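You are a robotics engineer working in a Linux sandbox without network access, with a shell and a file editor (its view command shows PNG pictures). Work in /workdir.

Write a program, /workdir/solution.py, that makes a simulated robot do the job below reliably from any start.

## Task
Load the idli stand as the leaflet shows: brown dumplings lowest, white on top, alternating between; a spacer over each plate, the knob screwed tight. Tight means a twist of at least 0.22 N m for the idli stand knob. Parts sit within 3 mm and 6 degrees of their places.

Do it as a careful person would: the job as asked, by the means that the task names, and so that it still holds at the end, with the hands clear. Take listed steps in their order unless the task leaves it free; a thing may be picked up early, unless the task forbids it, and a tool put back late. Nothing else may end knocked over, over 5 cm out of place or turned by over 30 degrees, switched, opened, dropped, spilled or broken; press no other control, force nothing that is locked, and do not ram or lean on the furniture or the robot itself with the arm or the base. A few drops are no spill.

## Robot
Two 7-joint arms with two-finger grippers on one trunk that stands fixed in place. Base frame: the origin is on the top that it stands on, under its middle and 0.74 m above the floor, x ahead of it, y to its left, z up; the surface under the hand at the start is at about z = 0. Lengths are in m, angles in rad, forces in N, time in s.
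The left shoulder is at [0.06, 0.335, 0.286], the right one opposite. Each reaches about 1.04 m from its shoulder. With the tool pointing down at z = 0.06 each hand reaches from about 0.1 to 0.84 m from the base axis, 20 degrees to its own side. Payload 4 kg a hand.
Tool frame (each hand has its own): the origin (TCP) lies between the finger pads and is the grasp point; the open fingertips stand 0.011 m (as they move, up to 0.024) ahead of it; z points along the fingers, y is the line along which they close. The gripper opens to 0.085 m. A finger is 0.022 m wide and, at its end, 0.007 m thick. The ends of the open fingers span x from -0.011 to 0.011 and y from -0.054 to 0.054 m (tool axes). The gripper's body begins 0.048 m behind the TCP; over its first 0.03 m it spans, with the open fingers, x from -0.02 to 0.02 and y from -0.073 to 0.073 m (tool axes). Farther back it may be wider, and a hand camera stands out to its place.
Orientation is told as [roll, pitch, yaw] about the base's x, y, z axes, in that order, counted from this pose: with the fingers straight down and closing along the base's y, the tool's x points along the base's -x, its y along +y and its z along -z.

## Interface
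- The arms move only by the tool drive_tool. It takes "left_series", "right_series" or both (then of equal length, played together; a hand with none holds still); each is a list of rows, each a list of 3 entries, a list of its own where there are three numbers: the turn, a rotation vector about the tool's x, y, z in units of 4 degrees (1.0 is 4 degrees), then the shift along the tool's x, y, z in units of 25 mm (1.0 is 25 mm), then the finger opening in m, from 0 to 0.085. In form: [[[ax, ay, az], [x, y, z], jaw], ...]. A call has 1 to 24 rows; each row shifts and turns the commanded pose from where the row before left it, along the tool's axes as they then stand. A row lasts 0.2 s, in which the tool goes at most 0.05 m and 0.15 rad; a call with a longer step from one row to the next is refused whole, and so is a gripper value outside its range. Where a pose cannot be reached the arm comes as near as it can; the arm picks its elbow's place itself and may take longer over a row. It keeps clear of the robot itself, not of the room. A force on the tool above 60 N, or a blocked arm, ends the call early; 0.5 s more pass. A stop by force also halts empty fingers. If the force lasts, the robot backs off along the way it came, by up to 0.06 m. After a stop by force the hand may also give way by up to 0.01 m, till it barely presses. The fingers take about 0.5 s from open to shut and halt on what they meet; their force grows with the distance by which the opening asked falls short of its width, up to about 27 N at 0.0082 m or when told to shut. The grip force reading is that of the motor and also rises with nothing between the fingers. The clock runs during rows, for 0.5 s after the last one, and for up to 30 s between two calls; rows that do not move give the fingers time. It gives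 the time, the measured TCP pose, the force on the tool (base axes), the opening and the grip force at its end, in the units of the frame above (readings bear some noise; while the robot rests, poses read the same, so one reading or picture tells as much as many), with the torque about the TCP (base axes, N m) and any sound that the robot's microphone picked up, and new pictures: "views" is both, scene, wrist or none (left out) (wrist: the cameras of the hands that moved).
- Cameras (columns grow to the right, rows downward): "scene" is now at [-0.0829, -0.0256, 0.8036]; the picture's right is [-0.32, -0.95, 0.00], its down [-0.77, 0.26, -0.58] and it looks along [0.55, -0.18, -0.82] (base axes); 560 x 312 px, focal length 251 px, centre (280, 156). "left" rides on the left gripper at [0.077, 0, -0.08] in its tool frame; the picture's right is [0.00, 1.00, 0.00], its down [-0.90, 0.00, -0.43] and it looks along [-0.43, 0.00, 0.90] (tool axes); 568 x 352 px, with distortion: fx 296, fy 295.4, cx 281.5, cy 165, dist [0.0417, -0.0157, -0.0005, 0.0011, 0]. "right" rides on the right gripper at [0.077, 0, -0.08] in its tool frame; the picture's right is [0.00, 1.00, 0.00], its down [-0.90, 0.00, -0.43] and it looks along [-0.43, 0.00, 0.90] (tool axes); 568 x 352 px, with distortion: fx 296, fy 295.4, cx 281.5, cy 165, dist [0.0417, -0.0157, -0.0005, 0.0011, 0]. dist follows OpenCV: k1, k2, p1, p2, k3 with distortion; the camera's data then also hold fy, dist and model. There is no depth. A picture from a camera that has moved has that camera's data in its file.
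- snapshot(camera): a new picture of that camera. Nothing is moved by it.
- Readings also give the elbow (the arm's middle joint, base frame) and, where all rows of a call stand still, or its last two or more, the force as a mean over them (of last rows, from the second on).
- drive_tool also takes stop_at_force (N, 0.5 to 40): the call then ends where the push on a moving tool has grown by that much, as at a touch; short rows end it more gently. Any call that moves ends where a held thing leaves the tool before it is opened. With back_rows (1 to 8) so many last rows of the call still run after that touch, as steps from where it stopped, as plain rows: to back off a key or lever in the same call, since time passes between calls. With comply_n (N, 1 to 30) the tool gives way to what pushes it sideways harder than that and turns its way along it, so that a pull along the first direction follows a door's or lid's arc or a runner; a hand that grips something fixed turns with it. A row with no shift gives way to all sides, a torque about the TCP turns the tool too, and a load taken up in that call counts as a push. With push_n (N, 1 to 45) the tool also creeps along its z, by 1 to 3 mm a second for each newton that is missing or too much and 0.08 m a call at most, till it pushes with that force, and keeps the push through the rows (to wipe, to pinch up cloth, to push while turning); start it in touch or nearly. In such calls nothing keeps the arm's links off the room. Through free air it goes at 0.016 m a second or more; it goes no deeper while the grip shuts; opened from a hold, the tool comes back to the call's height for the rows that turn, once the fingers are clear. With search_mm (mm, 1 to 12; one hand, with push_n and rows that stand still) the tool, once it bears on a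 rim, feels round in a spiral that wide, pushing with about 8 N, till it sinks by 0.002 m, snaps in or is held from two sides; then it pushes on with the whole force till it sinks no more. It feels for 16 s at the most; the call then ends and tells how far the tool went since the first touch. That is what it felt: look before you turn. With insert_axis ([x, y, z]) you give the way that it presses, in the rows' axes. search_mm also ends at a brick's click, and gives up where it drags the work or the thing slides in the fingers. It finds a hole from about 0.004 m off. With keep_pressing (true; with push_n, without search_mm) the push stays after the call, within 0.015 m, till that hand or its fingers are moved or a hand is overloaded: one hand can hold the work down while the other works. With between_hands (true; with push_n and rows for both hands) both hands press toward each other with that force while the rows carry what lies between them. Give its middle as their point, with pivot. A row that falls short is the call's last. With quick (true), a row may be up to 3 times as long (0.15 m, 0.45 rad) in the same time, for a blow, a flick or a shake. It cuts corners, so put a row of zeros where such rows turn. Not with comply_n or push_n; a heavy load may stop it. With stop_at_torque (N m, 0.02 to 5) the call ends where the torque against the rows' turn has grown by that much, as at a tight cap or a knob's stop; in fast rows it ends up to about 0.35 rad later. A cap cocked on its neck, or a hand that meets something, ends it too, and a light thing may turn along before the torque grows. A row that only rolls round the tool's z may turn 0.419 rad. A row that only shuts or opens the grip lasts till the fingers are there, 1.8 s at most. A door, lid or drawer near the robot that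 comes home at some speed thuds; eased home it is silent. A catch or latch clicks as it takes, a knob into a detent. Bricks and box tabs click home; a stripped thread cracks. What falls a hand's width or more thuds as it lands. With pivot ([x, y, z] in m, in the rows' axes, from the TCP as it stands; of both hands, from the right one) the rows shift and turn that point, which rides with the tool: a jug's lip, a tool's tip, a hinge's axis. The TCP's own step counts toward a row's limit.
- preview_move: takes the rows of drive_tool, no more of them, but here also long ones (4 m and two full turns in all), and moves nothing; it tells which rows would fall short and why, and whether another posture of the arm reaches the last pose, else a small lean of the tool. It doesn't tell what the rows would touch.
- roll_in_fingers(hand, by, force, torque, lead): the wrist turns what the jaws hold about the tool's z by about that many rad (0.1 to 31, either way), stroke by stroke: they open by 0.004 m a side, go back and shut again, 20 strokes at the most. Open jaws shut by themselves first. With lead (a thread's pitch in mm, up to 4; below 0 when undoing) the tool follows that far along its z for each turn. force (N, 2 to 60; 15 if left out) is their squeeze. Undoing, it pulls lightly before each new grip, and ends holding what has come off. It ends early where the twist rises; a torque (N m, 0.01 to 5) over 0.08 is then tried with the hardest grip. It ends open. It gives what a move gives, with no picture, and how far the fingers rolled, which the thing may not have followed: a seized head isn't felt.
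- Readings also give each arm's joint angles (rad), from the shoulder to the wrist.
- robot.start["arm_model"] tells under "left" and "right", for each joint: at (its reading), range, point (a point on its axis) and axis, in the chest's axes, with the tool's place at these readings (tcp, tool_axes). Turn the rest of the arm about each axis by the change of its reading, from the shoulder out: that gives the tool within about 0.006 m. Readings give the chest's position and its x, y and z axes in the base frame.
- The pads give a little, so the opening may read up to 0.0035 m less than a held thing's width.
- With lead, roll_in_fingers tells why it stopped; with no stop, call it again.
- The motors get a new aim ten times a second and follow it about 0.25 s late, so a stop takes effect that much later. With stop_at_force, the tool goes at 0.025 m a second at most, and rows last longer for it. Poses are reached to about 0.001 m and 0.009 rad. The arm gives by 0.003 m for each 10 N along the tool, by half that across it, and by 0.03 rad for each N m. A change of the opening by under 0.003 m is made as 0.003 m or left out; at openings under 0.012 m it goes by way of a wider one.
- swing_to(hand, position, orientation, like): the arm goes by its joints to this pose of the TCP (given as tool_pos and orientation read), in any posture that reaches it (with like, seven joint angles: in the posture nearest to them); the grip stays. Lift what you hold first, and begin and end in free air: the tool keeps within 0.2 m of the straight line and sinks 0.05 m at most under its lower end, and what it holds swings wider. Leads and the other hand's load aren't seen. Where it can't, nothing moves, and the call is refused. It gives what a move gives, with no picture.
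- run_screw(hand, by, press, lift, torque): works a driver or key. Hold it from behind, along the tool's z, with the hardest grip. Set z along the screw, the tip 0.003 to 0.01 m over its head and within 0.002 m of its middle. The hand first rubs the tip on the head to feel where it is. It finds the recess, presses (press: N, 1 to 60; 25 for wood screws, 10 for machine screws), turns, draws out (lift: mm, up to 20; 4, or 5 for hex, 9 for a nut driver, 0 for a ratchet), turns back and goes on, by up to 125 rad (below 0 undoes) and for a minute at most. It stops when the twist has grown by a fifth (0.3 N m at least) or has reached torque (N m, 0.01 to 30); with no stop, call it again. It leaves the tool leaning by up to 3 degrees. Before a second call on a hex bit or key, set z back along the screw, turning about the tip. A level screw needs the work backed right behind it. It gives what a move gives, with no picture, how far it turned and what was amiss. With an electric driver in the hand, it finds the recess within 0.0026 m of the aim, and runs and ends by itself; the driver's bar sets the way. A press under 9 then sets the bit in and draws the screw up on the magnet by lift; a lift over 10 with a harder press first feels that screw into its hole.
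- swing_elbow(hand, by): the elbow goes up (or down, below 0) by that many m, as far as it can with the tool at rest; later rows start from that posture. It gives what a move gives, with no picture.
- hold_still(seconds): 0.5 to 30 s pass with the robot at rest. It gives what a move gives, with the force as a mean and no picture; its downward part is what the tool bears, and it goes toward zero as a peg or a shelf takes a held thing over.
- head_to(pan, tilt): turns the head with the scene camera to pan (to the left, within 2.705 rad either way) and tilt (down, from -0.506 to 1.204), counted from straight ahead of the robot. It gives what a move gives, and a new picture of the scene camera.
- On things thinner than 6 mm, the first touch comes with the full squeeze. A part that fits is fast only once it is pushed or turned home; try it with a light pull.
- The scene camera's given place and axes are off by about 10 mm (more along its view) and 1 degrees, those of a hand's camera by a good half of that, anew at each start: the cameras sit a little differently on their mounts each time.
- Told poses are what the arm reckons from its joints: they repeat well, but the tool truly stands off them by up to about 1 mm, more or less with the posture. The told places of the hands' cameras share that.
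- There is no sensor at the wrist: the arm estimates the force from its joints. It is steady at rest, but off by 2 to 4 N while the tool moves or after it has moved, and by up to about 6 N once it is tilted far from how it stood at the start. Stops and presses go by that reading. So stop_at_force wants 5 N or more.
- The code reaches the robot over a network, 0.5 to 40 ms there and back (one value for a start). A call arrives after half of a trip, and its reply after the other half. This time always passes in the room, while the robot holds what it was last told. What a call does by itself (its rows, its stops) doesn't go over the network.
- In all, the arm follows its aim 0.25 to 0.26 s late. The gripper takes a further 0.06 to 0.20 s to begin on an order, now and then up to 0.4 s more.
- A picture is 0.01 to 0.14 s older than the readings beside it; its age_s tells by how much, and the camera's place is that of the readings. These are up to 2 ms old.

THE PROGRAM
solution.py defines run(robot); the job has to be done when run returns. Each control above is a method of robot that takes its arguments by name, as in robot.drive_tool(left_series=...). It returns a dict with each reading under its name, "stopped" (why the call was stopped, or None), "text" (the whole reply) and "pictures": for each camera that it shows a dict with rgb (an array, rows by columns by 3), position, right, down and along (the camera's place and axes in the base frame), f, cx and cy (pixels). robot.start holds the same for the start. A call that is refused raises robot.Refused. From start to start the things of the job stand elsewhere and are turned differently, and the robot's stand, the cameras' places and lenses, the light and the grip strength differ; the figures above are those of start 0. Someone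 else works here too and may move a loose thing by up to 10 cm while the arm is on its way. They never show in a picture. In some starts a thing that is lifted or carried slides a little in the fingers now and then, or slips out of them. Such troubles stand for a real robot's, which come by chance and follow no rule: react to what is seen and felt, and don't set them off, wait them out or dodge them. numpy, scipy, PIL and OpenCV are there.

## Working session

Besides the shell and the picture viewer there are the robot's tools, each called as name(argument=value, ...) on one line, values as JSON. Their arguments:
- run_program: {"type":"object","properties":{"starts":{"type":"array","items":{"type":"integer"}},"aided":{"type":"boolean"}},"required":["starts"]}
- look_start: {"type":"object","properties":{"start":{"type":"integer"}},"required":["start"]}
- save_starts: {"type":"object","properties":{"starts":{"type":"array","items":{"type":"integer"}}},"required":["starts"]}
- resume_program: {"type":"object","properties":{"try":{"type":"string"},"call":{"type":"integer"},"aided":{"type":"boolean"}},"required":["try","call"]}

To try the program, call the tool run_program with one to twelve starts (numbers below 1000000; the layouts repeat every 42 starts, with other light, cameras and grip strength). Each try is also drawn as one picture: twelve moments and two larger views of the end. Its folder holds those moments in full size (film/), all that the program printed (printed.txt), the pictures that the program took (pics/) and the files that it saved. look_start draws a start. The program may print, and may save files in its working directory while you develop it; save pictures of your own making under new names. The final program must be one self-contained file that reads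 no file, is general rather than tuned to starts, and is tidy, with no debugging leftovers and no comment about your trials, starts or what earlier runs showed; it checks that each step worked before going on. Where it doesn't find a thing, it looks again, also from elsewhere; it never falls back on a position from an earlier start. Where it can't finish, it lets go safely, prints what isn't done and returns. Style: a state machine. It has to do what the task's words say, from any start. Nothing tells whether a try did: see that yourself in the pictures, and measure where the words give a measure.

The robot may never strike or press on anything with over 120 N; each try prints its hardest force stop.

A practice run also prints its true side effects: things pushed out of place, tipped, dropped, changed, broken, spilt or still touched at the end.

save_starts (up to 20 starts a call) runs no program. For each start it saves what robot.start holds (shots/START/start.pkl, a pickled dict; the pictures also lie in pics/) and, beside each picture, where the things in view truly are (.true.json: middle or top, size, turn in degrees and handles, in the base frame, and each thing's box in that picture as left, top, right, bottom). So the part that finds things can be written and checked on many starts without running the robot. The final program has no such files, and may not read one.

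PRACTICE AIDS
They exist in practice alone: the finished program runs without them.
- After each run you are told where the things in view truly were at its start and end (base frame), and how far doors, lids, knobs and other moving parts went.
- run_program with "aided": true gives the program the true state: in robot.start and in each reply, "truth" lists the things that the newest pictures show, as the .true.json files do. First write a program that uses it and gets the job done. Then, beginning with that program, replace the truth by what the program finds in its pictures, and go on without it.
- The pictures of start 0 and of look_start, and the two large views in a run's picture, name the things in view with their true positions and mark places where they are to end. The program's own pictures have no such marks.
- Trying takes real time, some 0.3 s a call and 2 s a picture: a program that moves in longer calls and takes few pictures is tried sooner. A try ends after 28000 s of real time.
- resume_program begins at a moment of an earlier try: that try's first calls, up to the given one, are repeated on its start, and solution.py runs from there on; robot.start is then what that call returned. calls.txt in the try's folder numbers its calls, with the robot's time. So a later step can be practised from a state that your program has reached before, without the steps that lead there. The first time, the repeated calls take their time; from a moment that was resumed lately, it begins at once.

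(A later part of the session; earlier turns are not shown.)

run_program(starts=[30,31,32,33,34,35,36,37,38,39,40,41], aided=false)

```text
start 30: the program ran to its end; ended at 1417 s after 850 calls; force stops 0; side effects: none; picture: runs/080_start30/film.png
truly, at the start (base frame, m): idli stand foot middle [0.341, 0.122, 0.081], turned -130.0 degrees; idli plate middle [0.363, 0.465, 0.013], turned -156.0 degrees; brass spacer middle [0.103, 0.212, 0.009], turned 47.0 degrees; ragi dumpling middle [0.243, 0.024, 0.021], turned -147.0 degrees; ragi dumpling middle [0.223, -0.07, 0.021], turned -110.0 degrees; ragi dumpling middle [0.202, -0.164, 0.021], turned -73.0 degrees; ragi dumpling middle [0.072, -0.087, 0.021], turned -36.0 degrees; idli plate middle [0.532, 0.211, 0.013], turned -103.0 degrees; ragi dumpling middle [0.317, -0.091, 0.021], turned 1.0 degrees; rice dumpling middle [0.186, -0.013, 0.021], turned 38.0 degrees; ragi dumpling middle [0.166, -0.107, 0.021], turned 75.0 degrees; rice dumpling middle [0.145, -0.201, 0.021], turned 112.0 degrees; idli plate middle [0.772, 0.287, 0.013], turned 58.0 degrees; brass spacer middle [0.439, 0.048, 0.009], turned 169.0 degrees; rice dumpling middle [0.28, -0.034, 0.021], turned 149.0 degrees; rice dumpling middle [0.26, -0.128, 0.021], turned -174.0 degrees
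truly, at the end (base frame, m): idli stand foot middle [0.341, 0.126, 0.081], turned -156.0 degrees; idli plate middle [0.341, 0.126, 0.079], turned -133.0 degrees; ragi dumpling middle [0.342, 0.079, 0.084], turned -121.0 degrees; idli plate middle [0.341, 0.126, 0.035], turned -87.0 degrees; ragi dumpling middle [0.309, 0.091, 0.041], turned -63.0 degrees; rice dumpling middle [0.386, 0.127, 0.084], turned 101.0 degrees; ragi dumpling middle [0.376, 0.096, 0.04], turned -80.0 degrees; rice dumpling middle [0.372, 0.159, 0.128], turned -65.0 degrees; idli plate middle [0.341, 0.126, 0.123], turned 93.0 degrees; brass spacer middle [0.341, 0.126, 0.057], turned 173.0 degrees; rice dumpling middle [0.31, 0.092, 0.128], turned 109.0 degrees; rice dumpling middle [0.308, 0.156, 0.128], turned 108.0 degrees; rice dumpling middle [0.376, 0.095, 0.128], turned 111.0 degrees; idli stand knob middle [0.341, 0.126, 0.169], turned 64.0 degrees
PICK: the way down to the spacer has to be planned anew
PICK: the spacer is not where it was
PICK: the spacer slipped
The knob bears a twist of 0.25 N m.
The idli stand is loaded and its knob is tight.

start 31: the program ran to its end; ended at 1110 s after 620 calls; force stops 0; side effects: none; picture: runs/080_start31/film.png
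truly, at the start (base frame, m): idli stand foot middle [0.345, -0.233, 0.081], turned -89.0 degrees; idli plate middle [0.252, -0.016, 0.013], turned -80.0 degrees; brass spacer middle [0.495, -0.183, 0.009], turned -34.0 degrees; ragi dumpling middle [0.276, -0.395, 0.021], turned -82.0 degrees; ragi dumpling middle [0.353, -0.452, 0.021], turned -45.0 degrees; ragi dumpling middle [0.43, -0.509, 0.021], turned -8.0 degrees; ragi dumpling middle [0.306, -0.597, 0.021], turned 29.0 degrees; idli plate middle [0.47, -0.02, 0.013], turned -70.0 degrees; ragi dumpling middle [0.41, -0.375, 0.021], turned 66.0 degrees; rice dumpling middle [0.286, -0.462, 0.021], turned 103.0 degrees; ragi dumpling middle [0.363, -0.519, 0.021], turned 140.0 degrees; rice dumpling middle [0.44, -0.577, 0.021], turned 177.0 degrees; idli plate middle [0.252, 0.262, 0.013], turned -45.0 degrees; brass spacer middle [0.521, -0.346, 0.009], turned -137.0 degrees; rice dumpling middle [0.343, -0.385, 0.021], turned -146.0 degrees; rice dumpling middle [0.42, -0.442, 0.021], turned -109.0 degrees
truly, at the end (base frame, m): idli stand foot middle [0.345, -0.233, 0.081], turned -89.0 degrees; idli plate middle [0.346, -0.232, 0.035], turned -95.0 degrees; brass spacer middle [0.495, -0.183, 0.009], turned -34.0 degrees; ragi dumpling middle [0.303, -0.265, 0.044], turned 65.0 degrees; ragi dumpling middle [0.353, -0.452, 0.021], turned -45.0 degrees; ragi dumpling middle [0.43, -0.509, 0.021], turned -8.0 degrees; ragi dumpling middle [0.306, -0.597, 0.021], turned 29.0 degrees; idli plate middle [0.47, -0.02, 0.013], turned -70.0 degrees; brass spacer middle [0.346, -0.232, 0.057], turned 155.0 degrees; ragi dumpling middle [0.381, -0.201, 0.041], turned 84.0 degrees; rice dumpling middle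 [0.286, -0.462, 0.021], turned 103.0 degrees; ragi dumpling middle [0.363, -0.519, 0.021], turned 140.0 degrees; rice dumpling middle [0.44, -0.577, 0.021], turned 177.0 degrees; idli plate middle [0.252, 0.262, 0.013], turned -45.0 degrees; brass spacer middle [0.521, -0.346, 0.009], turned -137.0 degrees; rice dumpling middle [0.343, -0.385, 0.021], turned -146.0 degrees
PICK: the plate slipped
CARRY: the right arm's swing was stopped (stopped (right hand): the held thing left the tool; the commanded pose is now the measured one)
PICK: the brown dumpling slipped
CARRY: the brown dumpling does not sit in the fingers as it did
CHECK: brown dumpling of tier 1 is not seen in its place
CARRY: the brown dumpling does not sit in the fingers as it did
CHECK: brown dumpling of tier 1 is not seen in its place
CARRY: the brown dumpling does not sit in the fingers as it did
CHECK: brown dumpling of tier 1 is not seen in its place
CARRY: the brown dumpling does not sit in the fingers as it did
CHECK: brown dumpling of tier 1 is not seen in its place
CARRY: the brown dumpling does not sit in the fingers as it did
CHECK: brown dumpling of tier 1 is not seen in its place
CARRY: the brown dumpling does not sit in the fingers as it did
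Not done: brown dumpling of tier 1, brown dumpling of tier 1, brown dumpling of tier 1, plate of tier 2, spacer of tier 2, brown dumpling of tier 2, white dumpling of tier 2, brown dumpling of tier 2, white dumpling of tier 2, plate of tier 3, spacer of tier 3, white dumpling of tier 3, white dumpling of tier 3, white dumpling of tier 3, white dumpling of tier 3, the knob

start 32: the program ran to its end; ended at 1238 s after 758 calls; force stops 0; side effects: none; picture: runs/080_start32/film.png
truly, at the start (base frame, m): idli stand foot middle [0.317, -0.233, 0.081], turned -89.0 degrees; idli plate middle [0.285, -0.025, 0.013], turned -90.0 degrees; brass spacer middle [0.176, -0.028, 0.009], turned 179.0 degrees; ragi dumpling middle [0.266, -0.392, 0.021], turned -85.0 degrees; ragi dumpling middle [0.339, -0.454, 0.021], turned -48.0 degrees; ragi dumpling middle [0.412, -0.516, 0.021], turned -11.0 degrees; idli plate middle [0.47, -0.02, 0.013], turned -70.0 degrees; brass spacer middle [0.448, -0.255, 0.009], turned 128.0 degrees; ragi dumpling middle [0.401, -0.381, 0.021], turned 63.0 degrees; rice dumpling middle [0.271, -0.459, 0.021], turned 100.0 degrees; ragi dumpling middle [0.345, -0.522, 0.021], turned 137.0 degrees; rice dumpling middle [0.418, -0.584, 0.021], turned 174.0 degrees; idli plate middle [0.304, 0.25, 0.013], turned -152.0 degrees; brass spacer middle [0.312, -0.134, 0.009], turned 178.0 degrees; rice dumpling middle [0.334, -0.386, 0.021], turned -149.0 degrees; rice dumpling middle [0.407, -0.449, 0.021], turned -112.0 degrees
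truly, at the end (base frame, m): idli stand foot middle [0.317, -0.23, 0.081], turned -125.0 degrees; idli plate middle [0.317, -0.231, 0.035], turned -123.0 degrees; brass spacer middle [0.317, -0.23, 0.145], turned 102.0 degrees; ragi dumpling middle [0.273, -0.241, 0.041], turned -64.0 degrees; ragi dumpling middle [0.342, -0.19, 0.084], turned -16.0 degrees; ragi dumpling middle [0.294, -0.27, 0.084], turned 80.0 degrees; idli plate middle [0.317, -0.23, 0.079], turned -166.0 degrees; rice dumpling middle [0.309, -0.185, 0.128], turned 32.0 degrees; ragi dumpling middle [0.327, -0.276, 0.04], turned 159.0 degrees; rice dumpling middle [0.363, -0.22, 0.128], turned 157.0 degrees; idli plate middle [0.317, -0.23, 0.123], turned 57.0 degrees; rice dumpling middle [0.357, -0.254, 0.084], turned -129.0 degrees; rice dumpling middle [0.273, -0.239, 0.128], turned -93.0 degrees; rice dumpling middle [0.329, -0.274, 0.128], turned 5.0 degrees; idli stand knob middle [0.317, -0.23, 0.169], turned -23.0 degrees; dumpling tray middle [0.342, -0.488, 0.005], turned -85.0 degrees
The knob bears a twist of 0.34 N m.
The idli stand is loaded and its knob is tight.

start 33: the program ran to its end; ended at 872 s after 396 calls; force stops 0; side effects: none; picture: runs/080_start33/film.png
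truly, at the start (base frame, m): idli stand foot middle [0.345, -0.226, 0.081], turned -85.0 degrees; idli plate middle [0.16, -0.128, 0.013], turned -73.0 degrees; brass spacer middle [0.479, -0.2, 0.009], turned 146.0 degrees; ragi dumpling middle [0.322, -0.358, 0.021], turned -94.0 degrees; ragi dumpling middle [0.386, -0.43, 0.021], turned -57.0 degrees; ragi dumpling middle [0.449, -0.502, 0.021], turned -20.0 degrees; ragi dumpling middle [0.309, -0.562, 0.021], turned 17.0 degrees; idli plate middle [0.407, -0.053, 0.013], turned -84.0 degrees; ragi dumpling middle [0.458, -0.366, 0.021], turned 54.0 degrees; rice dumpling middle [0.318, -0.426, 0.021], turned 91.0 degrees; ragi dumpling middle [0.381, -0.498, 0.021], turned 128.0 degrees; rice dumpling middle [0.445, -0.57, 0.021], turned 165.0 degrees; idli plate middle [0.262, 0.175, 0.013], turned 109.0 degrees; rice dumpling middle [0.39, -0.362, 0.021], turned -158.0 degrees; rice dumpling middle [0.453, -0.434, 0.021], turned -121.0 degrees; rice dumpling middle [0.313, -0.494, 0.021], turned -84.0 degrees
truly, at the end (base frame, m): idli stand foot middle [0.346, -0.227, 0.081], turned -85.0 degrees; idli plate middle [0.16, -0.128, 0.013], turned -73.0 degrees; brass spacer middle [0.68, 0.078, 0.009], turned 146.0 degrees; ragi dumpling middle [0.322, -0.358, 0.021], turned -94.0 degrees; ragi dumpling middle [0.386, -0.43, 0.021], turned -57.0 degrees; ragi dumpling middle [0.449, -0.502, 0.021], turned -20.0 degrees; ragi dumpling middle [0.309, -0.562, 0.021], turned 17.0 degrees; idli plate middle [0.346, -0.227, 0.035], turned -65.0 degrees; brass spacer middle [0.201, -0.516, 0.027], turned -105.0 degrees; ragi dumpling middle [0.458, -0.366, 0.021], turned 54.0 degrees; rice dumpling middle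 [0.318, -0.426, 0.021], turned 91.0 degrees; ragi dumpling middle [0.381, -0.498, 0.021], turned 128.0 degrees; rice dumpling middle [0.445, -0.57, 0.021], turned 165.0 degrees; idli plate middle [0.262, 0.175, 0.013], turned 109.0 degrees; brass spacer middle [0.202, -0.515, 0.009], turned 5.0 degrees; rice dumpling middle [0.39, -0.362, 0.021], turned -158.0 degrees
PICK: the spacer slipped
CARRY: the right arm's swing was stopped (stopped (right hand): the held thing left the tool; the commanded pose is now the measured one)
CARRY: the stand is not where it was
CARRY: the stand is not where it was
CARRY: the stand is not where it was
CARRY: the spacer does not sit in the fingers as it did
CARRY: the spacer does not sit in the fingers as it did
PICK: the spacer is not where it was
PICK: the spacer is not where it was
CARRY: the spacer does not sit in the fingers as it did
CARRY: the spacer does not sit in the fingers as it did
CARRY: the spacer does not sit in the fingers as it did
CARRY: the spacer does not sit in the fingers as it did
Not done: spacer of tier 1, brown dumpling of tier 1, brown dumpling of tier 1, brown dumpling of tier 1, brown dumpling of tier 1, plate of tier 2, spacer of tier 2, brown dumpling of tier 2, white dumpling of tier 2, brown dumpling of tier 2, white dumpling of tier 2, plate of tier 3, spacer of tier 3, white dumpling of tier 3, white dumpling of tier 3, white dumpling of tier 3, white dumpling of tier 3, the knob

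start 34: the program ran to its end; ended at 1203 s after 781 calls; force stops 0; side effects: none; picture: runs/080_start34/film.png
truly, at the start (base frame, m): idli stand foot middle [0.393, -0.061, 0.081], turned -175.0 degrees; idli plate middle [0.149, 0.164, 0.013], turned -158.0 degrees; brass spacer middle [0.1, -0.113, 0.009], turned -60.0 degrees; ragi dumpling middle [0.277, -0.229, 0.021], turned -77.0 degrees; ragi dumpling middle [0.359, -0.279, 0.021], turned -40.0 degrees; ragi dumpling middle [0.44, -0.33, 0.021], turned -3.0 degrees; ragi dumpling middle [0.323, -0.427, 0.021], turned 34.0 degrees; idli plate middle [0.442, 0.173, 0.013], turned -73.0 degrees; brass spacer middle [0.248, -0.06, 0.009], turned 91.0 degrees; ragi dumpling middle [0.41, -0.198, 0.021], turned 71.0 degrees; rice dumpling middle [0.293, -0.295, 0.021], turned 108.0 degrees; ragi dumpling middle [0.374, -0.346, 0.021], turned 145.0 degrees; rice dumpling middle [0.456, -0.396, 0.021], turned -178.0 degrees; idli plate middle [0.312, 0.434, 0.013], turned -7.0 degrees; brass spacer middle [0.142, -0.293, 0.009], turned -36.0 degrees; rice dumpling middle [0.343, -0.213, 0.021], turned -141.0 degrees
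truly, at the end (base frame, m): idli stand foot middle [0.392, -0.063, 0.081], turned -176.0 degrees; idli plate middle [0.393, -0.063, 0.079], turned 179.0 degrees; ragi dumpling middle [0.345, -0.065, 0.04], turned 52.0 degrees; ragi dumpling middle [0.393, -0.109, 0.04], turned 76.0 degrees; ragi dumpling middle [0.358, -0.096, 0.084], turned 93.0 degrees; idli plate middle [0.392, -0.064, 0.035], turned -44.0 degrees; ragi dumpling middle [0.437, -0.063, 0.04], turned 67.0 degrees; rice dumpling middle [0.393, -0.018, 0.128], turned 24.0 degrees; rice dumpling middle [0.392, -0.109, 0.128], turned -139.0 degrees; idli plate middle [0.392, -0.063, 0.123], turned 44.0 degrees; brass spacer middle [0.392, -0.063, 0.145], turned -129.0 degrees; rice dumpling middle [0.423, -0.096, 0.084], turned -57.0 degrees; rice dumpling middle [0.346, -0.063, 0.128], turned -110.0 degrees; rice dumpling middle [0.438, -0.064, 0.128], turned -22.0 degrees; idli stand knob middle [0.392, -0.063, 0.169], turned -44.0 degrees
CARRY: the brown dumpling does not sit in the fingers as it did
CHECK: brown dumpling of tier 2 is not seen in its place
CHECK: white dumpling of tier 3 has to be set right
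The knob bears a twist of 0.39 N m.
The idli stand is loaded and its knob is tight.

start 35: the program ran to its end; ended at 1416 s after 851 calls; force stops 0; side effects: none; picture: runs/080_start35/film.png
truly, at the start (base frame, m): idli stand foot middle [0.223, -0.221, 0.081], turned -88.0 degrees; idli plate middle [0.145, 0.01, 0.013], turned -93.0 degrees; brass spacer middle [0.243, -0.12, 0.009], turned -20.0 degrees; ragi dumpling middle [0.207, -0.353, 0.021], turned -90.0 degrees; ragi dumpling middle [0.275, -0.421, 0.021], turned -53.0 degrees; ragi dumpling middle [0.343, -0.49, 0.021], turned -16.0 degrees; idli plate middle [0.337, 0.001, 0.013], turned -93.0 degrees; brass spacer middle [0.434, -0.229, 0.009], turned 9.0 degrees; ragi dumpling middle [0.343, -0.354, 0.021], turned 58.0 degrees; rice dumpling middle [0.207, -0.421, 0.021], turned 95.0 degrees; ragi dumpling middle [0.275, -0.489, 0.021], turned 132.0 degrees; rice dumpling middle [0.342, -0.558, 0.021], turned 169.0 degrees; idli plate middle [0.254, 0.263, 0.013], turned 146.0 degrees; brass spacer middle [0.026, -0.426, 0.009], turned -97.0 degrees; rice dumpling middle [0.275, -0.353, 0.021], turned -154.0 degrees; rice dumpling middle [0.343, -0.422, 0.021], turned -117.0 degrees
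truly, at the end (base frame, m): idli stand foot middle [0.225, -0.22, 0.081], turned -103.0 degrees; idli plate middle [0.226, -0.221, 0.035], turned -69.0 degrees; ragi dumpling middle [0.207, -0.263, 0.04], turned -28.0 degrees; ragi dumpling middle [0.242, -0.265, 0.084], turned 5.0 degrees; idli plate middle [0.225, -0.221, 0.079], turned -115.0 degrees; rice dumpling middle [0.244, -0.179, 0.128], turned -128.0 degrees; idli plate middle [0.226, -0.221, 0.123], turned -160.0 degrees; brass spacer middle [0.225, -0.221, 0.145], turned -77.0 degrees; rice dumpling middle [0.183, -0.238, 0.084], turned 159.0 degrees; rice dumpling middle [0.185, -0.2, 0.128], turned 148.0 degrees; rice dumpling middle [0.208, -0.262, 0.128], turned -95.0 degrees; rice dumpling middle [0.268, -0.239, 0.128], turned 1.0 degrees; idli stand knob middle [0.225, -0.22, 0.169], turned 54.0 degrees; dumpling tray middle [0.275, -0.455, 0.005], turned -90.0 degrees
The knob bears a twist of 0.41 N m.
The idli stand is loaded and its knob is tight.

start 36: the program ran to its end; ended at 1573 s after 929 calls; force stops 0; side effects: none; picture: runs/080_start36/film.png
truly, at the start (base frame, m): idli stand foot middle [0.3, -0.021, 0.081], turned 165.0 degrees; idli plate middle [0.16, 0.171, 0.013], turned -104.0 degrees; brass spacer middle [0.141, -0.076, 0.009], turned 16.0 degrees; ragi dumpling middle [0.295, -0.178, 0.021], turned -88.0 degrees; ragi dumpling middle [0.365, -0.244, 0.021], turned -51.0 degrees; ragi dumpling middle [0.436, -0.309, 0.021], turned -14.0 degrees; ragi dumpling middle [0.302, -0.382, 0.021], turned 23.0 degrees; idli plate middle [0.363, 0.186, 0.013], turned -89.0 degrees; brass spacer middle [0.453, 0.053, 0.009], turned -114.0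 degrees; ragi dumpling middle [0.431, -0.173, 0.021], turned 60.0 degrees; rice dumpling middle [0.297, -0.246, 0.021], turned 97.0 degrees; ragi dumpling middle [0.368, -0.312, 0.021], turned 134.0 degrees; rice dumpling middle [0.438, -0.377, 0.021], turned 171.0 degrees; idli plate middle [0.322, 0.472, 0.013], turned 175.0 degrees; brass spacer middle [0.15, -0.132, 0.009], turned 134.0 degrees; rice dumpling middle [0.363, -0.176, 0.021], turned -152.0 degrees
truly, at the end (base frame, m): idli stand foot middle [0.24, 0.01, 0.081], turned 159.0 degrees; idli plate middle [0.241, 0.01, 0.035], turned -66.0 degrees; ragi dumpling middle [0.225, -0.033, 0.04], turned 6.0 degrees; ragi dumpling middle [0.259, -0.031, 0.084], turned -149.0 degrees; idli plate middle [0.241, 0.011, 0.079], turned -112.0 degrees; brass spacer middle [0.241, 0.01, 0.145], turned -87.0 degrees; ragi dumpling middle [0.283, -0.006, 0.04], turned 23.0 degrees; rice dumpling middle [0.26, 0.053, 0.128], turned -120.0 degrees; idli plate middle [0.241, 0.01, 0.123], turned -159.0 degrees; rice dumpling middle [0.199, -0.007, 0.084], turned -78.0 degrees; rice dumpling middle [0.223, -0.032, 0.128], turned -37.0 degrees; rice dumpling middle [0.199, 0.029, 0.128], turned -139.0 degrees; rice dumpling middle [0.283, -0.009, 0.128], turned -152.0 degrees; idli stand knob middle [0.24, 0.01, 0.169], turned 22.0 degrees
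AIM: the stand is not where it was
CARRY: the right arm's swing was stopped (stopped (right hand): the held thing left the tool; the commanded pose is now the measured one)
PICK: the spacer slipped
The knob bears a twist of 0.39 N m.
The idli stand is loaded and its knob is tight.

start 37: the program ran to its end; ended at 2079 s after 768 calls; force stops 0; side effects: none; picture: runs/080_start37/film.png
truly, at the start (base frame, m): idli stand foot middle [0.082, 0.206, 0.081], turned 90.0 degrees; idli plate middle [0.258, 0.428, 0.013], turned -8.0 degrees; brass spacer middle [0.4, 0.571, 0.009], turned -17.0 degrees; ragi dumpling middle [0.328, 0.099, 0.021], turned -98.0 degrees; ragi dumpling middle [0.386, 0.022, 0.021], turned -61.0 degrees; ragi dumpling middle [0.444, -0.054, 0.021], turned -24.0 degrees; ragi dumpling middle [0.3, -0.103, 0.021], turned 13.0 degrees; idli plate middle [0.471, 0.438, 0.013], turned -75.0 degrees; brass spacer middle [0.315, 0.232, 0.009], turned -30.0 degrees; ragi dumpling middle [0.462, 0.08, 0.021], turned 50.0 degrees; rice dumpling middle [0.318, 0.032, 0.021], turned 87.0 degrees; ragi dumpling middle [0.376, -0.045, 0.021], turned 124.0 degrees; rice dumpling middle [0.434, -0.122, 0.021], turned 161.0 degrees; idli plate middle [0.558, 0.669, 0.013], turned 72.0 degrees; brass spacer middle [0.329, 0.296, 0.009], turned 116.0 degrees; rice dumpling middle [0.395, 0.09, 0.021], turned -162.0 degrees
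truly, at the end (base frame, m): idli stand foot middle [0.08, 0.167, 0.081], turned 90.0 degrees; idli plate middle [0.08, 0.167, 0.035], turned 45.0 degrees; brass spacer middle [0.4, 0.571, 0.009], turned -17.0 degrees; ragi dumpling middle [0.127, 0.168, 0.041], turned -48.0 degrees; ragi dumpling middle [0.386, 0.022, 0.021], turned -61.0 degrees; ragi dumpling middle [0.444, -0.054, 0.021], turned -24.0 degrees; ragi dumpling middle [0.3, -0.103, 0.021], turned 13.0 degrees; idli plate middle [0.471, 0.438, 0.013], turned -75.0 degrees; brass spacer middle [0.08, 0.168, 0.057], turned 11.0 degrees; ragi dumpling middle [0.462, 0.08, 0.021], turned 50.0 degrees; rice dumpling middle [0.318, 0.032, 0.021], turned 87.0 degrees; ragi dumpling middle [0.452, 0.006, 0.021], turned 65.0 degrees; rice dumpling middle [0.434, -0.122, 0.021], turned 161.0 degrees; idli plate middle [0.558, 0.669, 0.013], turned 72.0 degrees; brass spacer middle [0.329, 0.296, 0.009], turned 116.0 degrees; rice dumpling middle [0.394, 0.088, 0.021], turned -125.0 degrees
PICK: the brown dumpling slipped
Not done: brown dumpling of tier 1, brown dumpling of tier 1, brown dumpling of tier 1, plate of tier 2, spacer of tier 2, brown dumpling of tier 2, white dumpling of tier 2, brown dumpling of tier 2, white dumpling of tier 2, plate of tier 3, spacer of tier 3, white dumpling of tier 3, white dumpling of tier 3, white dumpling of tier 3, white dumpling of tier 3, the knob

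start 38: the program ran to its end; ended at 1269 s after 752 calls; force stops 0; side effects: none; picture: runs/080_start38/film.png
truly, at the start (base frame, m): idli stand foot middle [0.281, -0.256, 0.081], turned 0.0 degrees; idli plate middle [0.205, -0.071, 0.013], turned -65.0 degrees; ragi dumpling middle [0.366, -0.418, 0.021], turned -96.0 degrees; ragi dumpling middle [0.427, -0.493, 0.021], turned -59.0 degrees; ragi dumpling middle [0.487, -0.568, 0.021], turned -22.0 degrees; ragi dumpling middle [0.344, -0.621, 0.021], turned 15.0 degrees; idli plate middle [0.444, -0.041, 0.013], turned -68.0 degrees; brass spacer middle [0.426, -0.254, 0.009], turned -89.0 degrees; ragi dumpling middle [0.502, -0.433, 0.021], turned 52.0 degrees; rice dumpling middle [0.359, -0.486, 0.021], turned 89.0 degrees; ragi dumpling middle [0.419, -0.561, 0.021], turned 126.0 degrees; rice dumpling middle [0.479, -0.636, 0.021], turned 163.0 degrees; idli plate middle [0.449, 0.228, 0.013], turned -158.0 degrees; rice dumpling middle [0.434, -0.426, 0.021], turned -160.0 degrees; rice dumpling middle [0.494, -0.501, 0.021], turned -123.0 degrees; rice dumpling middle [0.352, -0.554, 0.021], turned -86.0 degrees
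truly, at the end (base frame, m): idli stand foot middle [0.336, -0.301, 0.081], turned -7.0 degrees; idli plate middle [0.336, -0.301, 0.035], turned -10.0 degrees; brass spacer middle [0.336, -0.301, 0.145], turned -79.0 degrees; ragi dumpling middle [0.299, -0.327, 0.041], turned -43.0 degrees; ragi dumpling middle [0.344, -0.254, 0.084], turned 3.0 degrees; ragi dumpling middle [0.328, -0.347, 0.084], turned 89.0 degrees; idli plate middle [0.336, -0.301, 0.079], turned -145.0 degrees; rice dumpling middle [0.381, -0.309, 0.084], turned 113.0 degrees; rice dumpling middle [0.373, -0.275, 0.128], turned -163.0 degrees; idli plate middle [0.336, -0.301, 0.123], turned -11.0 degrees; rice dumpling middle [0.297, -0.327, 0.128], turned -171.0 degrees; rice dumpling middle [0.309, -0.264, 0.128], turned -111.0 degrees; rice dumpling middle [0.361, -0.339, 0.128], turned 45.0 degrees; idli stand knob middle [0.336, -0.301, 0.169], turned 136.0 degrees
AIM: the stand is not where it was
PICK: the spacer is not where it was
PICK: the spacer is not where it was
The knob bears a twist of 0.30 N m.
The idli stand is loaded and its knob is tight.

start 39: the program ran to its end; ended at 1392 s after 856 calls; force stops 0; side effects: none; picture: runs/080_start39/film.png
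truly, at the start (base frame, m): idli stand foot middle [0.31, -0.224, 0.081], turned -87.0 degrees; idli plate middle [0.226, -0.028, 0.013], turned -152.0 degrees; brass spacer middle [0.407, -0.273, 0.009], turned 22.0 degrees; ragi dumpling middle [0.311, -0.345, 0.021], turned -92.0 degrees; ragi dumpling middle [0.377, -0.416, 0.021], turned -55.0 degrees; ragi dumpling middle [0.443, -0.486, 0.021], turned -18.0 degrees; ragi dumpling middle [0.304, -0.549, 0.021], turned 19.0 degrees; idli plate middle [0.454, -0.006, 0.013], turned -79.0 degrees; brass spacer middle [0.501, -0.235, 0.009], turned 20.0 degrees; ragi dumpling middle [0.447, -0.35, 0.021], turned 56.0 degrees; rice dumpling middle [0.309, -0.413, 0.021], turned 93.0 degrees; ragi dumpling middle [0.375, -0.484, 0.021], turned 130.0 degrees; rice dumpling middle [0.44, -0.554, 0.021], turned 167.0 degrees; idli plate middle [0.299, 0.197, 0.013], turned -7.0 degrees; rice dumpling middle [0.379, -0.348, 0.021], turned -156.0 degrees; rice dumpling middle [0.445, -0.418, 0.021], turned -119.0 degrees
truly, at the end (base frame, m): idli stand foot middle [0.311, -0.226, 0.081], turned -89.0 degrees; idli plate middle [0.311, -0.226, 0.035], turned -174.0 degrees; ragi dumpling middle [0.282, -0.262, 0.04], turned -35.0 degrees; ragi dumpling middle [0.316, -0.272, 0.084], turned 106.0 degrees; idli plate middle [0.311, -0.226, 0.079], turned -40.0 degrees; ragi dumpling middle [0.347, -0.255, 0.04], turned 159.0 degrees; rice dumpling middle [0.34, -0.191, 0.128], turned -177.0 degrees; idli plate middle [0.312, -0.226, 0.123], turned 6.0 degrees; brass spacer middle [0.312, -0.226, 0.145], turned 87.0 degrees; rice dumpling middle [0.265, -0.231, 0.084], turned -88.0 degrees; rice dumpling middle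 [0.276, -0.198, 0.128], turned -78.0 degrees; rice dumpling middle [0.281, -0.262, 0.128], turned -74.0 degrees; rice dumpling middle [0.346, -0.255, 0.128], turned 43.0 degrees; idli stand knob middle [0.311, -0.226, 0.169], turned -162.0 degrees
PICK: the way down to the plate has to be planned anew
CARRY: the brown dumpling does not sit in the fingers as it did
CHECK: brown dumpling of tier 1 is not seen in its place
PICK: the plate slipped
PICK: the way down to the plate has to be planned anew
The knob bears a twist of 0.37 N m.
The idli stand is loaded and its knob is tight.

start 40: the program ran to its end; ended at 1049 s after 628 calls; force stops 0; side effects: none; picture: runs/080_start40/film.png
truly, at the start (base frame, m): idli stand foot middle [0.311, 0.151, 0.081], turned 102.0 degrees; idli plate middle [0.627, 0.042, 0.013], turned 175.0 degrees; brass spacer middle [0.429, -0.116, 0.009], turned -135.0 degrees; ragi dumpling middle [0.326, -0.023, 0.021], turned 180.0 degrees; ragi dumpling middle [0.258, -0.091, 0.021], turned -143.0 degrees; ragi dumpling middle [0.19, -0.159, 0.021], turned -106.0 degrees; ragi dumpling middle [0.122, -0.023, 0.021], turned -69.0 degrees; idli plate middle [0.63, -0.17, 0.013], turned -160.0 degrees; brass spacer middle [0.453, 0.077, 0.009], turned -125.0 degrees; ragi dumpling middle [0.326, -0.159, 0.021], turned -32.0 degrees; rice dumpling middle [0.258, -0.023, 0.021], turned 5.0 degrees; ragi dumpling middle [0.19, -0.091, 0.021], turned 42.0 degrees; rice dumpling middle [0.122, -0.159, 0.021], turned 79.0 degrees; idli plate middle [0.913, -0.129, 0.013], turned 35.0 degrees; brass spacer middle [0.477, -0.141, 0.009], turned -15.0 degrees; rice dumpling middle [0.326, -0.091, 0.021], turned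 116.0 degrees
truly, at the end (base frame, m): idli stand foot middle [0.31, 0.151, 0.081], turned 99.0 degrees; idli plate middle [0.31, 0.151, 0.035], turned -129.0 degrees; brass spacer middle [0.31, 0.151, 0.101], turned -79.0 degrees; ragi dumpling middle [0.356, 0.155, 0.04], turned -172.0 degrees; idli plate middle [0.31, 0.151, 0.079], turned -84.0 degrees; brass spacer middle [0.31, 0.151, 0.057], turned -108.0 degrees; ragi dumpling middle [0.338, 0.186, 0.084], turned 130.0 degrees; ragi dumpling middle [0.315, 0.104, 0.04], turned -63.0 degrees; rice dumpling middle [0.356, 0.155, 0.128], turned -3.0 degrees; idli plate middle [0.31, 0.151, 0.123], turned 140.0 degrees; brass spacer middle [0.31, 0.151, 0.145], turned 48.0 degrees; rice dumpling middle [0.307, 0.196, 0.128], turned 63.0 degrees; rice dumpling middle [0.315, 0.105, 0.128], turned 40.0 degrees; rice dumpling middle [0.265, 0.147, 0.128], turned -178.0 degrees; idli stand knob middle [0.31, 0.151, 0.169], turned 0.0 degrees; leaflet middle [0.448, -0.366, 0.133], turned 180.0 degrees
PICK: the way down to the spacer has to be planned anew
CARRY: the right arm's swing was stopped (stopped (right hand): the held thing left the tool; the commanded pose is now the measured one)
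The knob bears a twist of 0.39 N m.
The idli stand is loaded and its knob is tight.

start 41: the program ran to its end; ended at 833 s after 363 calls; force stops 0; side effects: none; picture: runs/080_start41/film.png
truly, at the start (base frame, m): idli stand foot middle [0.353, 0.191, 0.081], turned -2.0 degrees; idli plate middle [0.205, 0.386, 0.013], turned -86.0 degrees; brass spacer middle [0.248, 0.213, 0.009], turned -163.0 degrees; ragi dumpling middle [0.259, 0.022, 0.021], turned -91.0 degrees; ragi dumpling middle [0.325, -0.047, 0.021], turned -54.0 degrees; ragi dumpling middle [0.392, -0.117, 0.021], turned -17.0 degrees; ragi dumpling middle [0.254, -0.182, 0.021], turned 20.0 degrees; idli plate middle [0.42, 0.38, 0.013], turned -70.0 degrees; brass spacer middle [0.086, 0.067, 0.009], turned 36.0 degrees; ragi dumpling middle [0.395, 0.019, 0.021], turned 57.0 degrees; rice dumpling middle [0.257, -0.046, 0.021], turned 94.0 degrees; ragi dumpling middle [0.324, -0.115, 0.021], turned 131.0 degrees; rice dumpling middle [0.39, -0.185, 0.021], turned 168.0 degrees; idli plate middle [0.217, 0.624, 0.013], turned -158.0 degrees; brass spacer middle [0.116, -0.145, 0.009], turned 63.0 degrees; rice dumpling middle [0.327, 0.021, 0.021], turned -155.0 degrees
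truly, at the end (base frame, m): idli plate middle [0.205, 0.386, 0.013], turned -86.0 degrees; brass spacer middle [0.053, 0.209, 0.009], turned 152.0 degrees; ragi dumpling middle [0.259, 0.022, 0.021], turned -91.0 degrees; ragi dumpling middle [0.325, -0.047, 0.021], turned -54.0 degrees; ragi dumpling middle [0.392, -0.117, 0.021], turned -17.0 degrees; ragi dumpling middle [0.254, -0.182, 0.021], turned 20.0 degrees; idli plate middle [0.352, 0.19, 0.035], turned -43.0 degrees; brass spacer middle [0.086, 0.067, 0.009], turned 36.0 degrees; ragi dumpling middle [0.395, 0.019, 0.021], turned 57.0 degrees; rice dumpling middle [0.257, -0.046, 0.021], turned 94.0 degrees; ragi dumpling middle [0.324, -0.115, 0.021], turned 131.0 degrees; rice dumpling middle [0.39, -0.185, 0.021], turned 168.0 degrees; idli plate middle [0.217, 0.624, 0.013], turned -158.0 degrees; brass spacer middle [0.116, -0.145, 0.009], turned 63.0 degrees; rice dumpling middle [0.327, 0.021, 0.021], turned -155.0 degrees; rice dumpling middle [0.393, -0.049, 0.021], turned -118.0 degrees
CARRY: the stand is not where it was
CARRY: the stand is not where it was
CARRY: the stand is not where it was
PUT_BACK: the right arm's swing was stopped (stopped (right hand): the held thing left the tool; the commanded pose is now the measured one)
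CHECK: spacer of tier 1 is not seen in its place
PICK: the spacer is not where it was
PICK: the spacer is not where it was
PICK: the spacer is not where it was
PICK: the spacer is not where it was
PICK: the spacer is not where it was
PICK: the spacer is not where it was
PICK: the spacer is not where it was
PICK: the spacer is not where it was
Not done: spacer of tier 1, brown dumpling of tier 1, brown dumpling of tier 1, brown dumpling of tier 1, brown dumpling of tier 1, plate of tier 2, spacer of tier 2, brown dumpling of tier 2, white dumpling of tier 2, brown dumpling of tier 2, white dumpling of tier 2, plate of tier 3, spacer of tier 3, white dumpling of tier 3, white dumpling of tier 3, white dumpling of tier 3, white dumpling of tier 3, the knob
```

```bash
cd /workdir/runs; ls 080_start31 080_start31/film; head -5 080_start31/calls.txt | cut -c1-300; wc -l 080_start*/calls.txt; ls -la --time-style=full-iso 080_start*/printed.txt
```

```text
080_start31:
calls.txt
film
film.png
pics
printed.txt
solution.py

080_start31/film:
00_0s.png
01_22s.png
02_81s.png
03_121s.png
04_171s.png
05_265s.png
06_369s.png
07_570s.png
08_675s.png
09_792s.png
10_985s.png
11_1110s.png
1 0.1 s snapshot
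2 1.5 s drive_tool
3 2.6 s drive_tool
4 4.1 s head_to
5 6.1 s head_to
   850 080_start30/calls.txt
   620 080_start31/calls.txt
   758 080_start32/calls.txt
   395 080_start33/calls.txt
   781 080_start34/calls.txt
   851 080_start35/calls.txt
   929 080_start36/calls.txt
   768 080_start37/calls.txt
   752 080_start38/calls.txt
   856 080_start39/calls.txt
   628 080_start40/calls.txt
   354 080_start41/calls.txt
  8542 total
-rw-r--r-- 1 agent agent  202 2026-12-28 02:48:02.153790663 +0000 080_start30/printed.txt
-rw-r--r-- 1 agent agent 1239 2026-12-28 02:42:13.537292873 +0000 080_start31/printed.txt
-rw-r--r-- 1 agent agent   84 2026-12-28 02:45:40.977290587 +0000 080_start32/printed.txt
-rw-r--r-- 1 agent agent 1103 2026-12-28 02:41:28.693293367 +0000 080_start33/printed.txt
-rw-r--r-- 1 agent agent  257 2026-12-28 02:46:02.773290347 +0000 080_start34/printed.txt
-rw-r--r-- 1 agent agent   84 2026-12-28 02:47:33.385686508 +0000 080_start35/printed.txt
-rw-r--r-- 1 agent agent  282 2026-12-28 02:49:24.245288128 +0000 080_start36/printed.txt
-rw-r--r-- 1 agent agent  408 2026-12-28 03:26:26.249263650 +0000 080_start37/printed.txt
-rw-r--r-- 1 agent agent  193 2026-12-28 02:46:29.539793735 +0000 080_start38/printed.txt
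-rw-r--r-- 1 agent agent  339 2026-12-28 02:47:26.145289429 +0000 080_start39/printed.txt
-rw-r--r-- 1 agent agent  278 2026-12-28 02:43:16.677336172 +0000 080_start40/printed.txt
-rw-r--r-- 1 agent agent 1016 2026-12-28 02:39:16.633294821 +0000 080_start41/printed.txt
```

View /workdir/runs/080_start31/film.png

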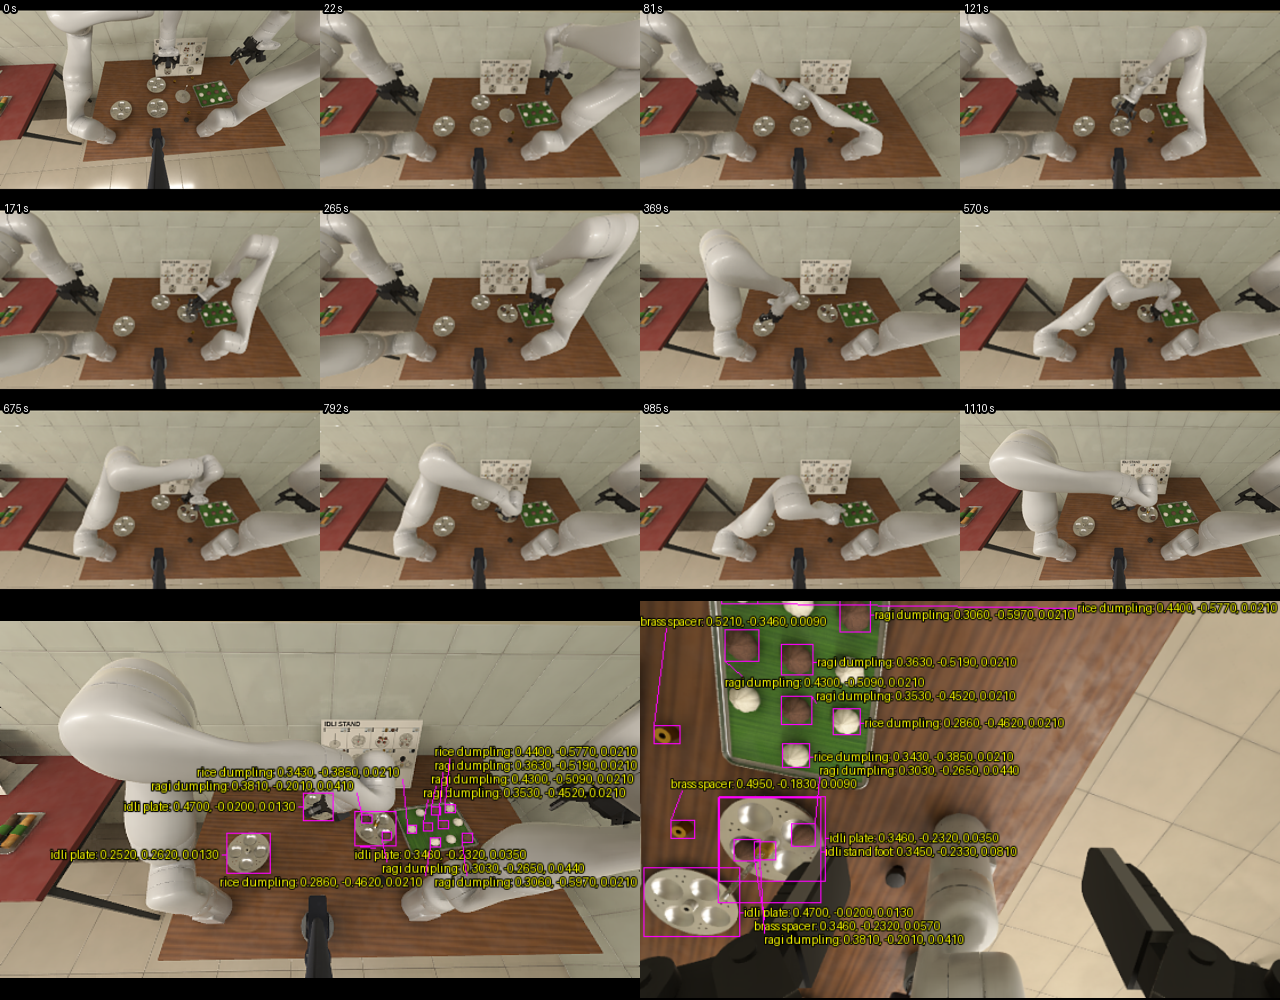

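```bash
cd /workdir/dev; cat > pv.py <<'EOF'
import sys,glob,cv2,numpy as np,os
run=sys.argv[1]; a,b=int(sys.argv[2]),int(sys.argv[3]); cols=int(sys.argv[4]) if len(sys.argv)>4 else 4
out=sys.argv[5] if len(sys.argv)>5 else 'm1.png'
fs=[f for f in sorted(glob.glob(f'/workdir/runs/{run}/pics/*.png')) if a<=int(os.path.basename(f)[:3])<=b and 'scene' not in f]
w=1600//cols; ims=[]
for f in fs:
    im=cv2.imread(f); im=cv2.resize(im,(w,int(w*352/568)),interpolation=cv2.INTER_AREA); cv2.putText(im,os.path.basename(f)[:5],(4,18),0,0.6,(0,255,255),2); ims.append(im)
while len(ims)%cols: ims.append(ims[0]*0)
cv2.imwrite(out,np.vstack([np.hstack(ims[i:i+cols]) for i in range(0,len(ims),cols)])); print(len(fs))
EOF
ls ../runs/080_start31/pics/*.png | xargs -n1 basename | tr '\n' ' ' | sed 's/.png//g'; echo; ./py pv.py 080_start31 150 400 6; sed -n 195,260p ../runs/080_start31/calls.txt | cut -c1-100 | tr '\n' ';'
```

```text
000_left 000_right 000_scene 001_scene 004_scene 005_scene 006_scene 010_right 013_right 015_right 018_right 021_right 024_right 029_right 031_right 034_right 039_right 044_right 048_right 052_right 056_right 059_right 069_right 073_right 075_right 078_right 080_right 089_right 093_right 101_right 105_right 114_right 144_right 149_right 160_right 162_right 167_right 171_right 187_right 196_right 200_right 203_right 207_right 213_left 215_left 217_left 223_left 225_left 228_left 231_left 235_right 240_left 287_left 296_left 299_left 301_left 304_left 309_left 337_left 339_left 346_left 349_left 351_left 353_left 358_left 362_left 365_left 368_left 373_left 398_left 401_left 413_left 416_left 418_left 420_left 425_left 429_left 432_left 435_left 439_left 467_left 469_left 476_left 479_left 482_left 484_left 489_left 492_left 495_left 498_left 503_left 533_left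 535_left 547_left 551_left 554_left 556_left 561_left 565_left 568_left 571_left 574_left 602_left 604_left 611_left 613_left 616_left 618_left 623_left 625_left 628_left 632_left 636_left 666_left 674_left 
36
195 411.1 s swing_to;196 415.9 s swing_to;197 416.0 s snapshot;198 426.1 s swing_to;199 430.4 s swing_to;200 434.6 s swing_to;201 434.6 s snapshot;202 438.2 s drive_tool;203 439.8 s drive_tool;204 441.5 s drive_tool;205 442.6 s drive_tool;206 443.6 s drive_tool;207 445.7 s drive_tool;208 446.6 s drive_tool;209 447.5 s drive_tool;210 448.5 s drive_tool;211 449.4 s drive_tool;212 450.7 s drive_tool;213 451.6 s drive_tool;214 454.0 s drive_tool;215 454.9 s drive_tool;216 455.8 s drive_tool;217 456.7 s drive_tool;218 457.7 s drive_tool;219 458.8 s drive_tool;220 459.7 s drive_tool;221 462.1 s drive_tool;222 463.0 s drive_tool;223 463.9 s drive_tool;224 464.8 s drive_tool;225 465.8 s drive_tool;226 466.9 s drive_tool;227 467.8 s drive_tool;228 470.1 s drive_tool;229 471.1 s drive_tool;230 472.0 s drive_tool;231 472.9 s drive_tool;232 473.8 s drive_tool;233 475.0 s drive_tool;234 475.9 s drive_tool;235 478.4 s drive_tool;236 479.4 s drive_tool;237 480.3 s drive_tool;238 481.2 s drive_tool;239 482.1 s drive_tool;240 483.2 s drive_tool;241 484.2 s drive_tool;242 486.7 s drive_tool;243 487.6 s drive_tool;244 488.5 s drive_tool;245 494.2 s drive_tool;246 494.3 s snapshot;247 496.5 s drive_tool;248 497.4 s drive_tool;249 498.3 s drive_tool;250 499.2 s drive_tool;251 500.2 s drive_tool;252 501.7 s drive_tool;253 508.1 s swing_to;254 508.1 s snapshot;255 512.1 s swing_to;256 513.2 s swing_to;257 513.3 s snapshot;258 518.2 s swing_to;259 518.3 s snapshot;260 522.8 s swing_to;
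```

View /workdir/dev/m1.png

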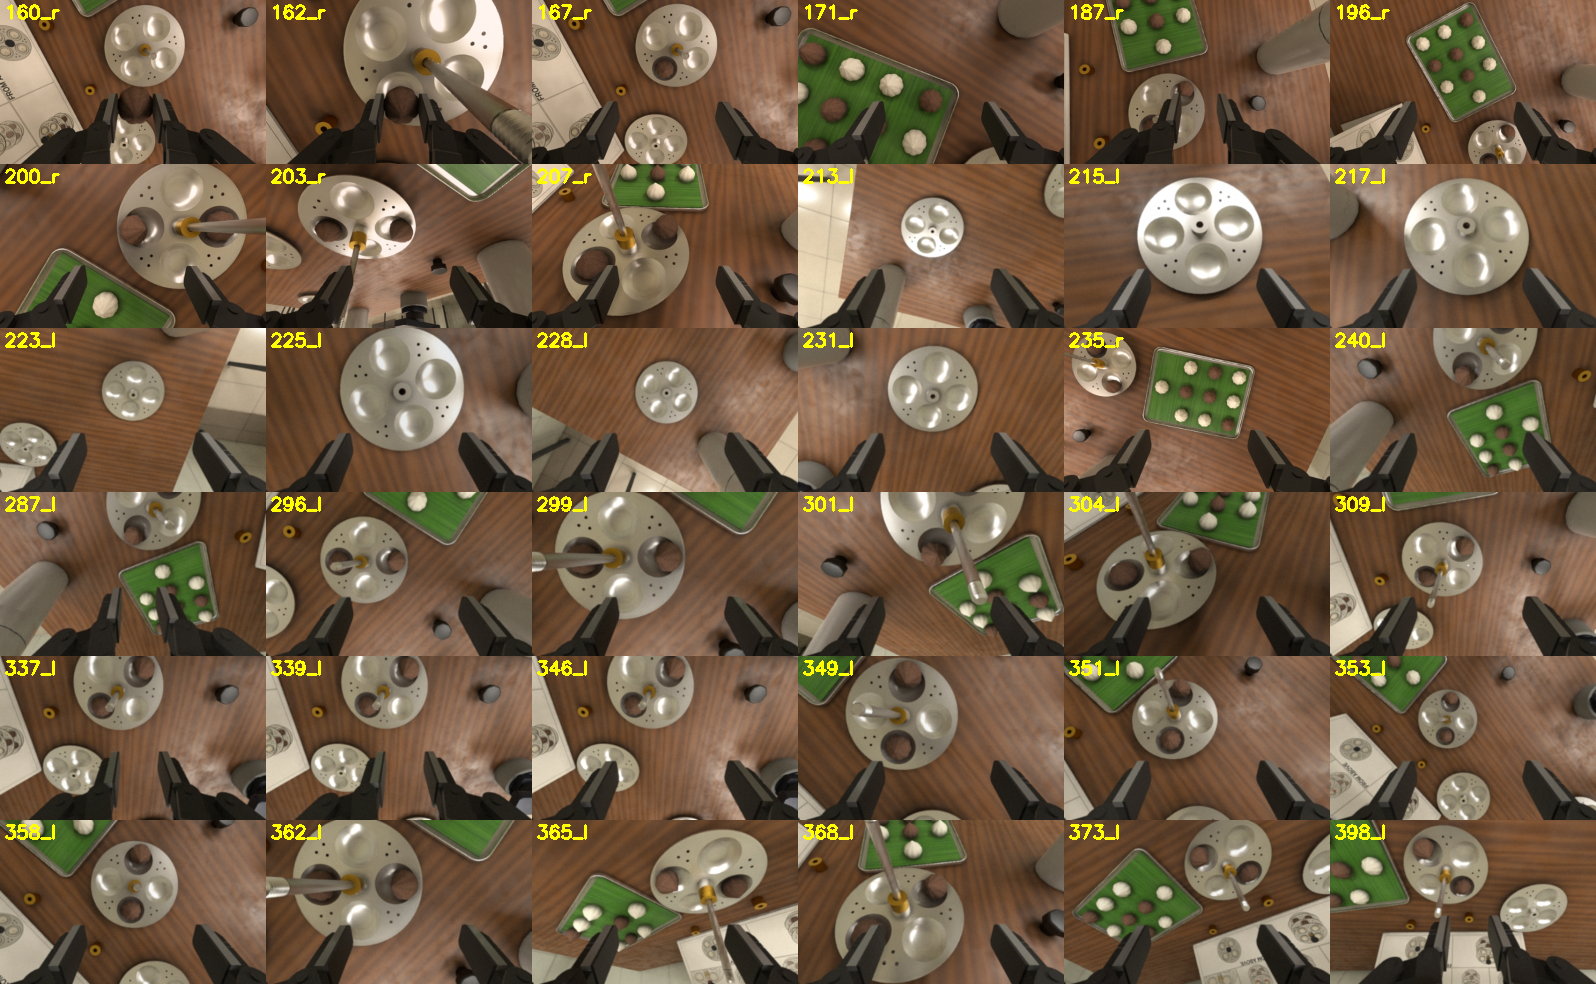

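```bash
cd /workdir/dev; ./py pv.py 080_start33 85 300 6 m1.png;  ./py pv.py 080_start41 85 260 6 m2.png; cat ../runs/080_start33/printed.txt | head -3
```

```text
53
35
PICK: the spacer slipped
CARRY: the right arm's swing was stopped (stopped (right hand): the held thing left the tool; the commanded pose is now the measured one)
CARRY: the stand is not where it was
```

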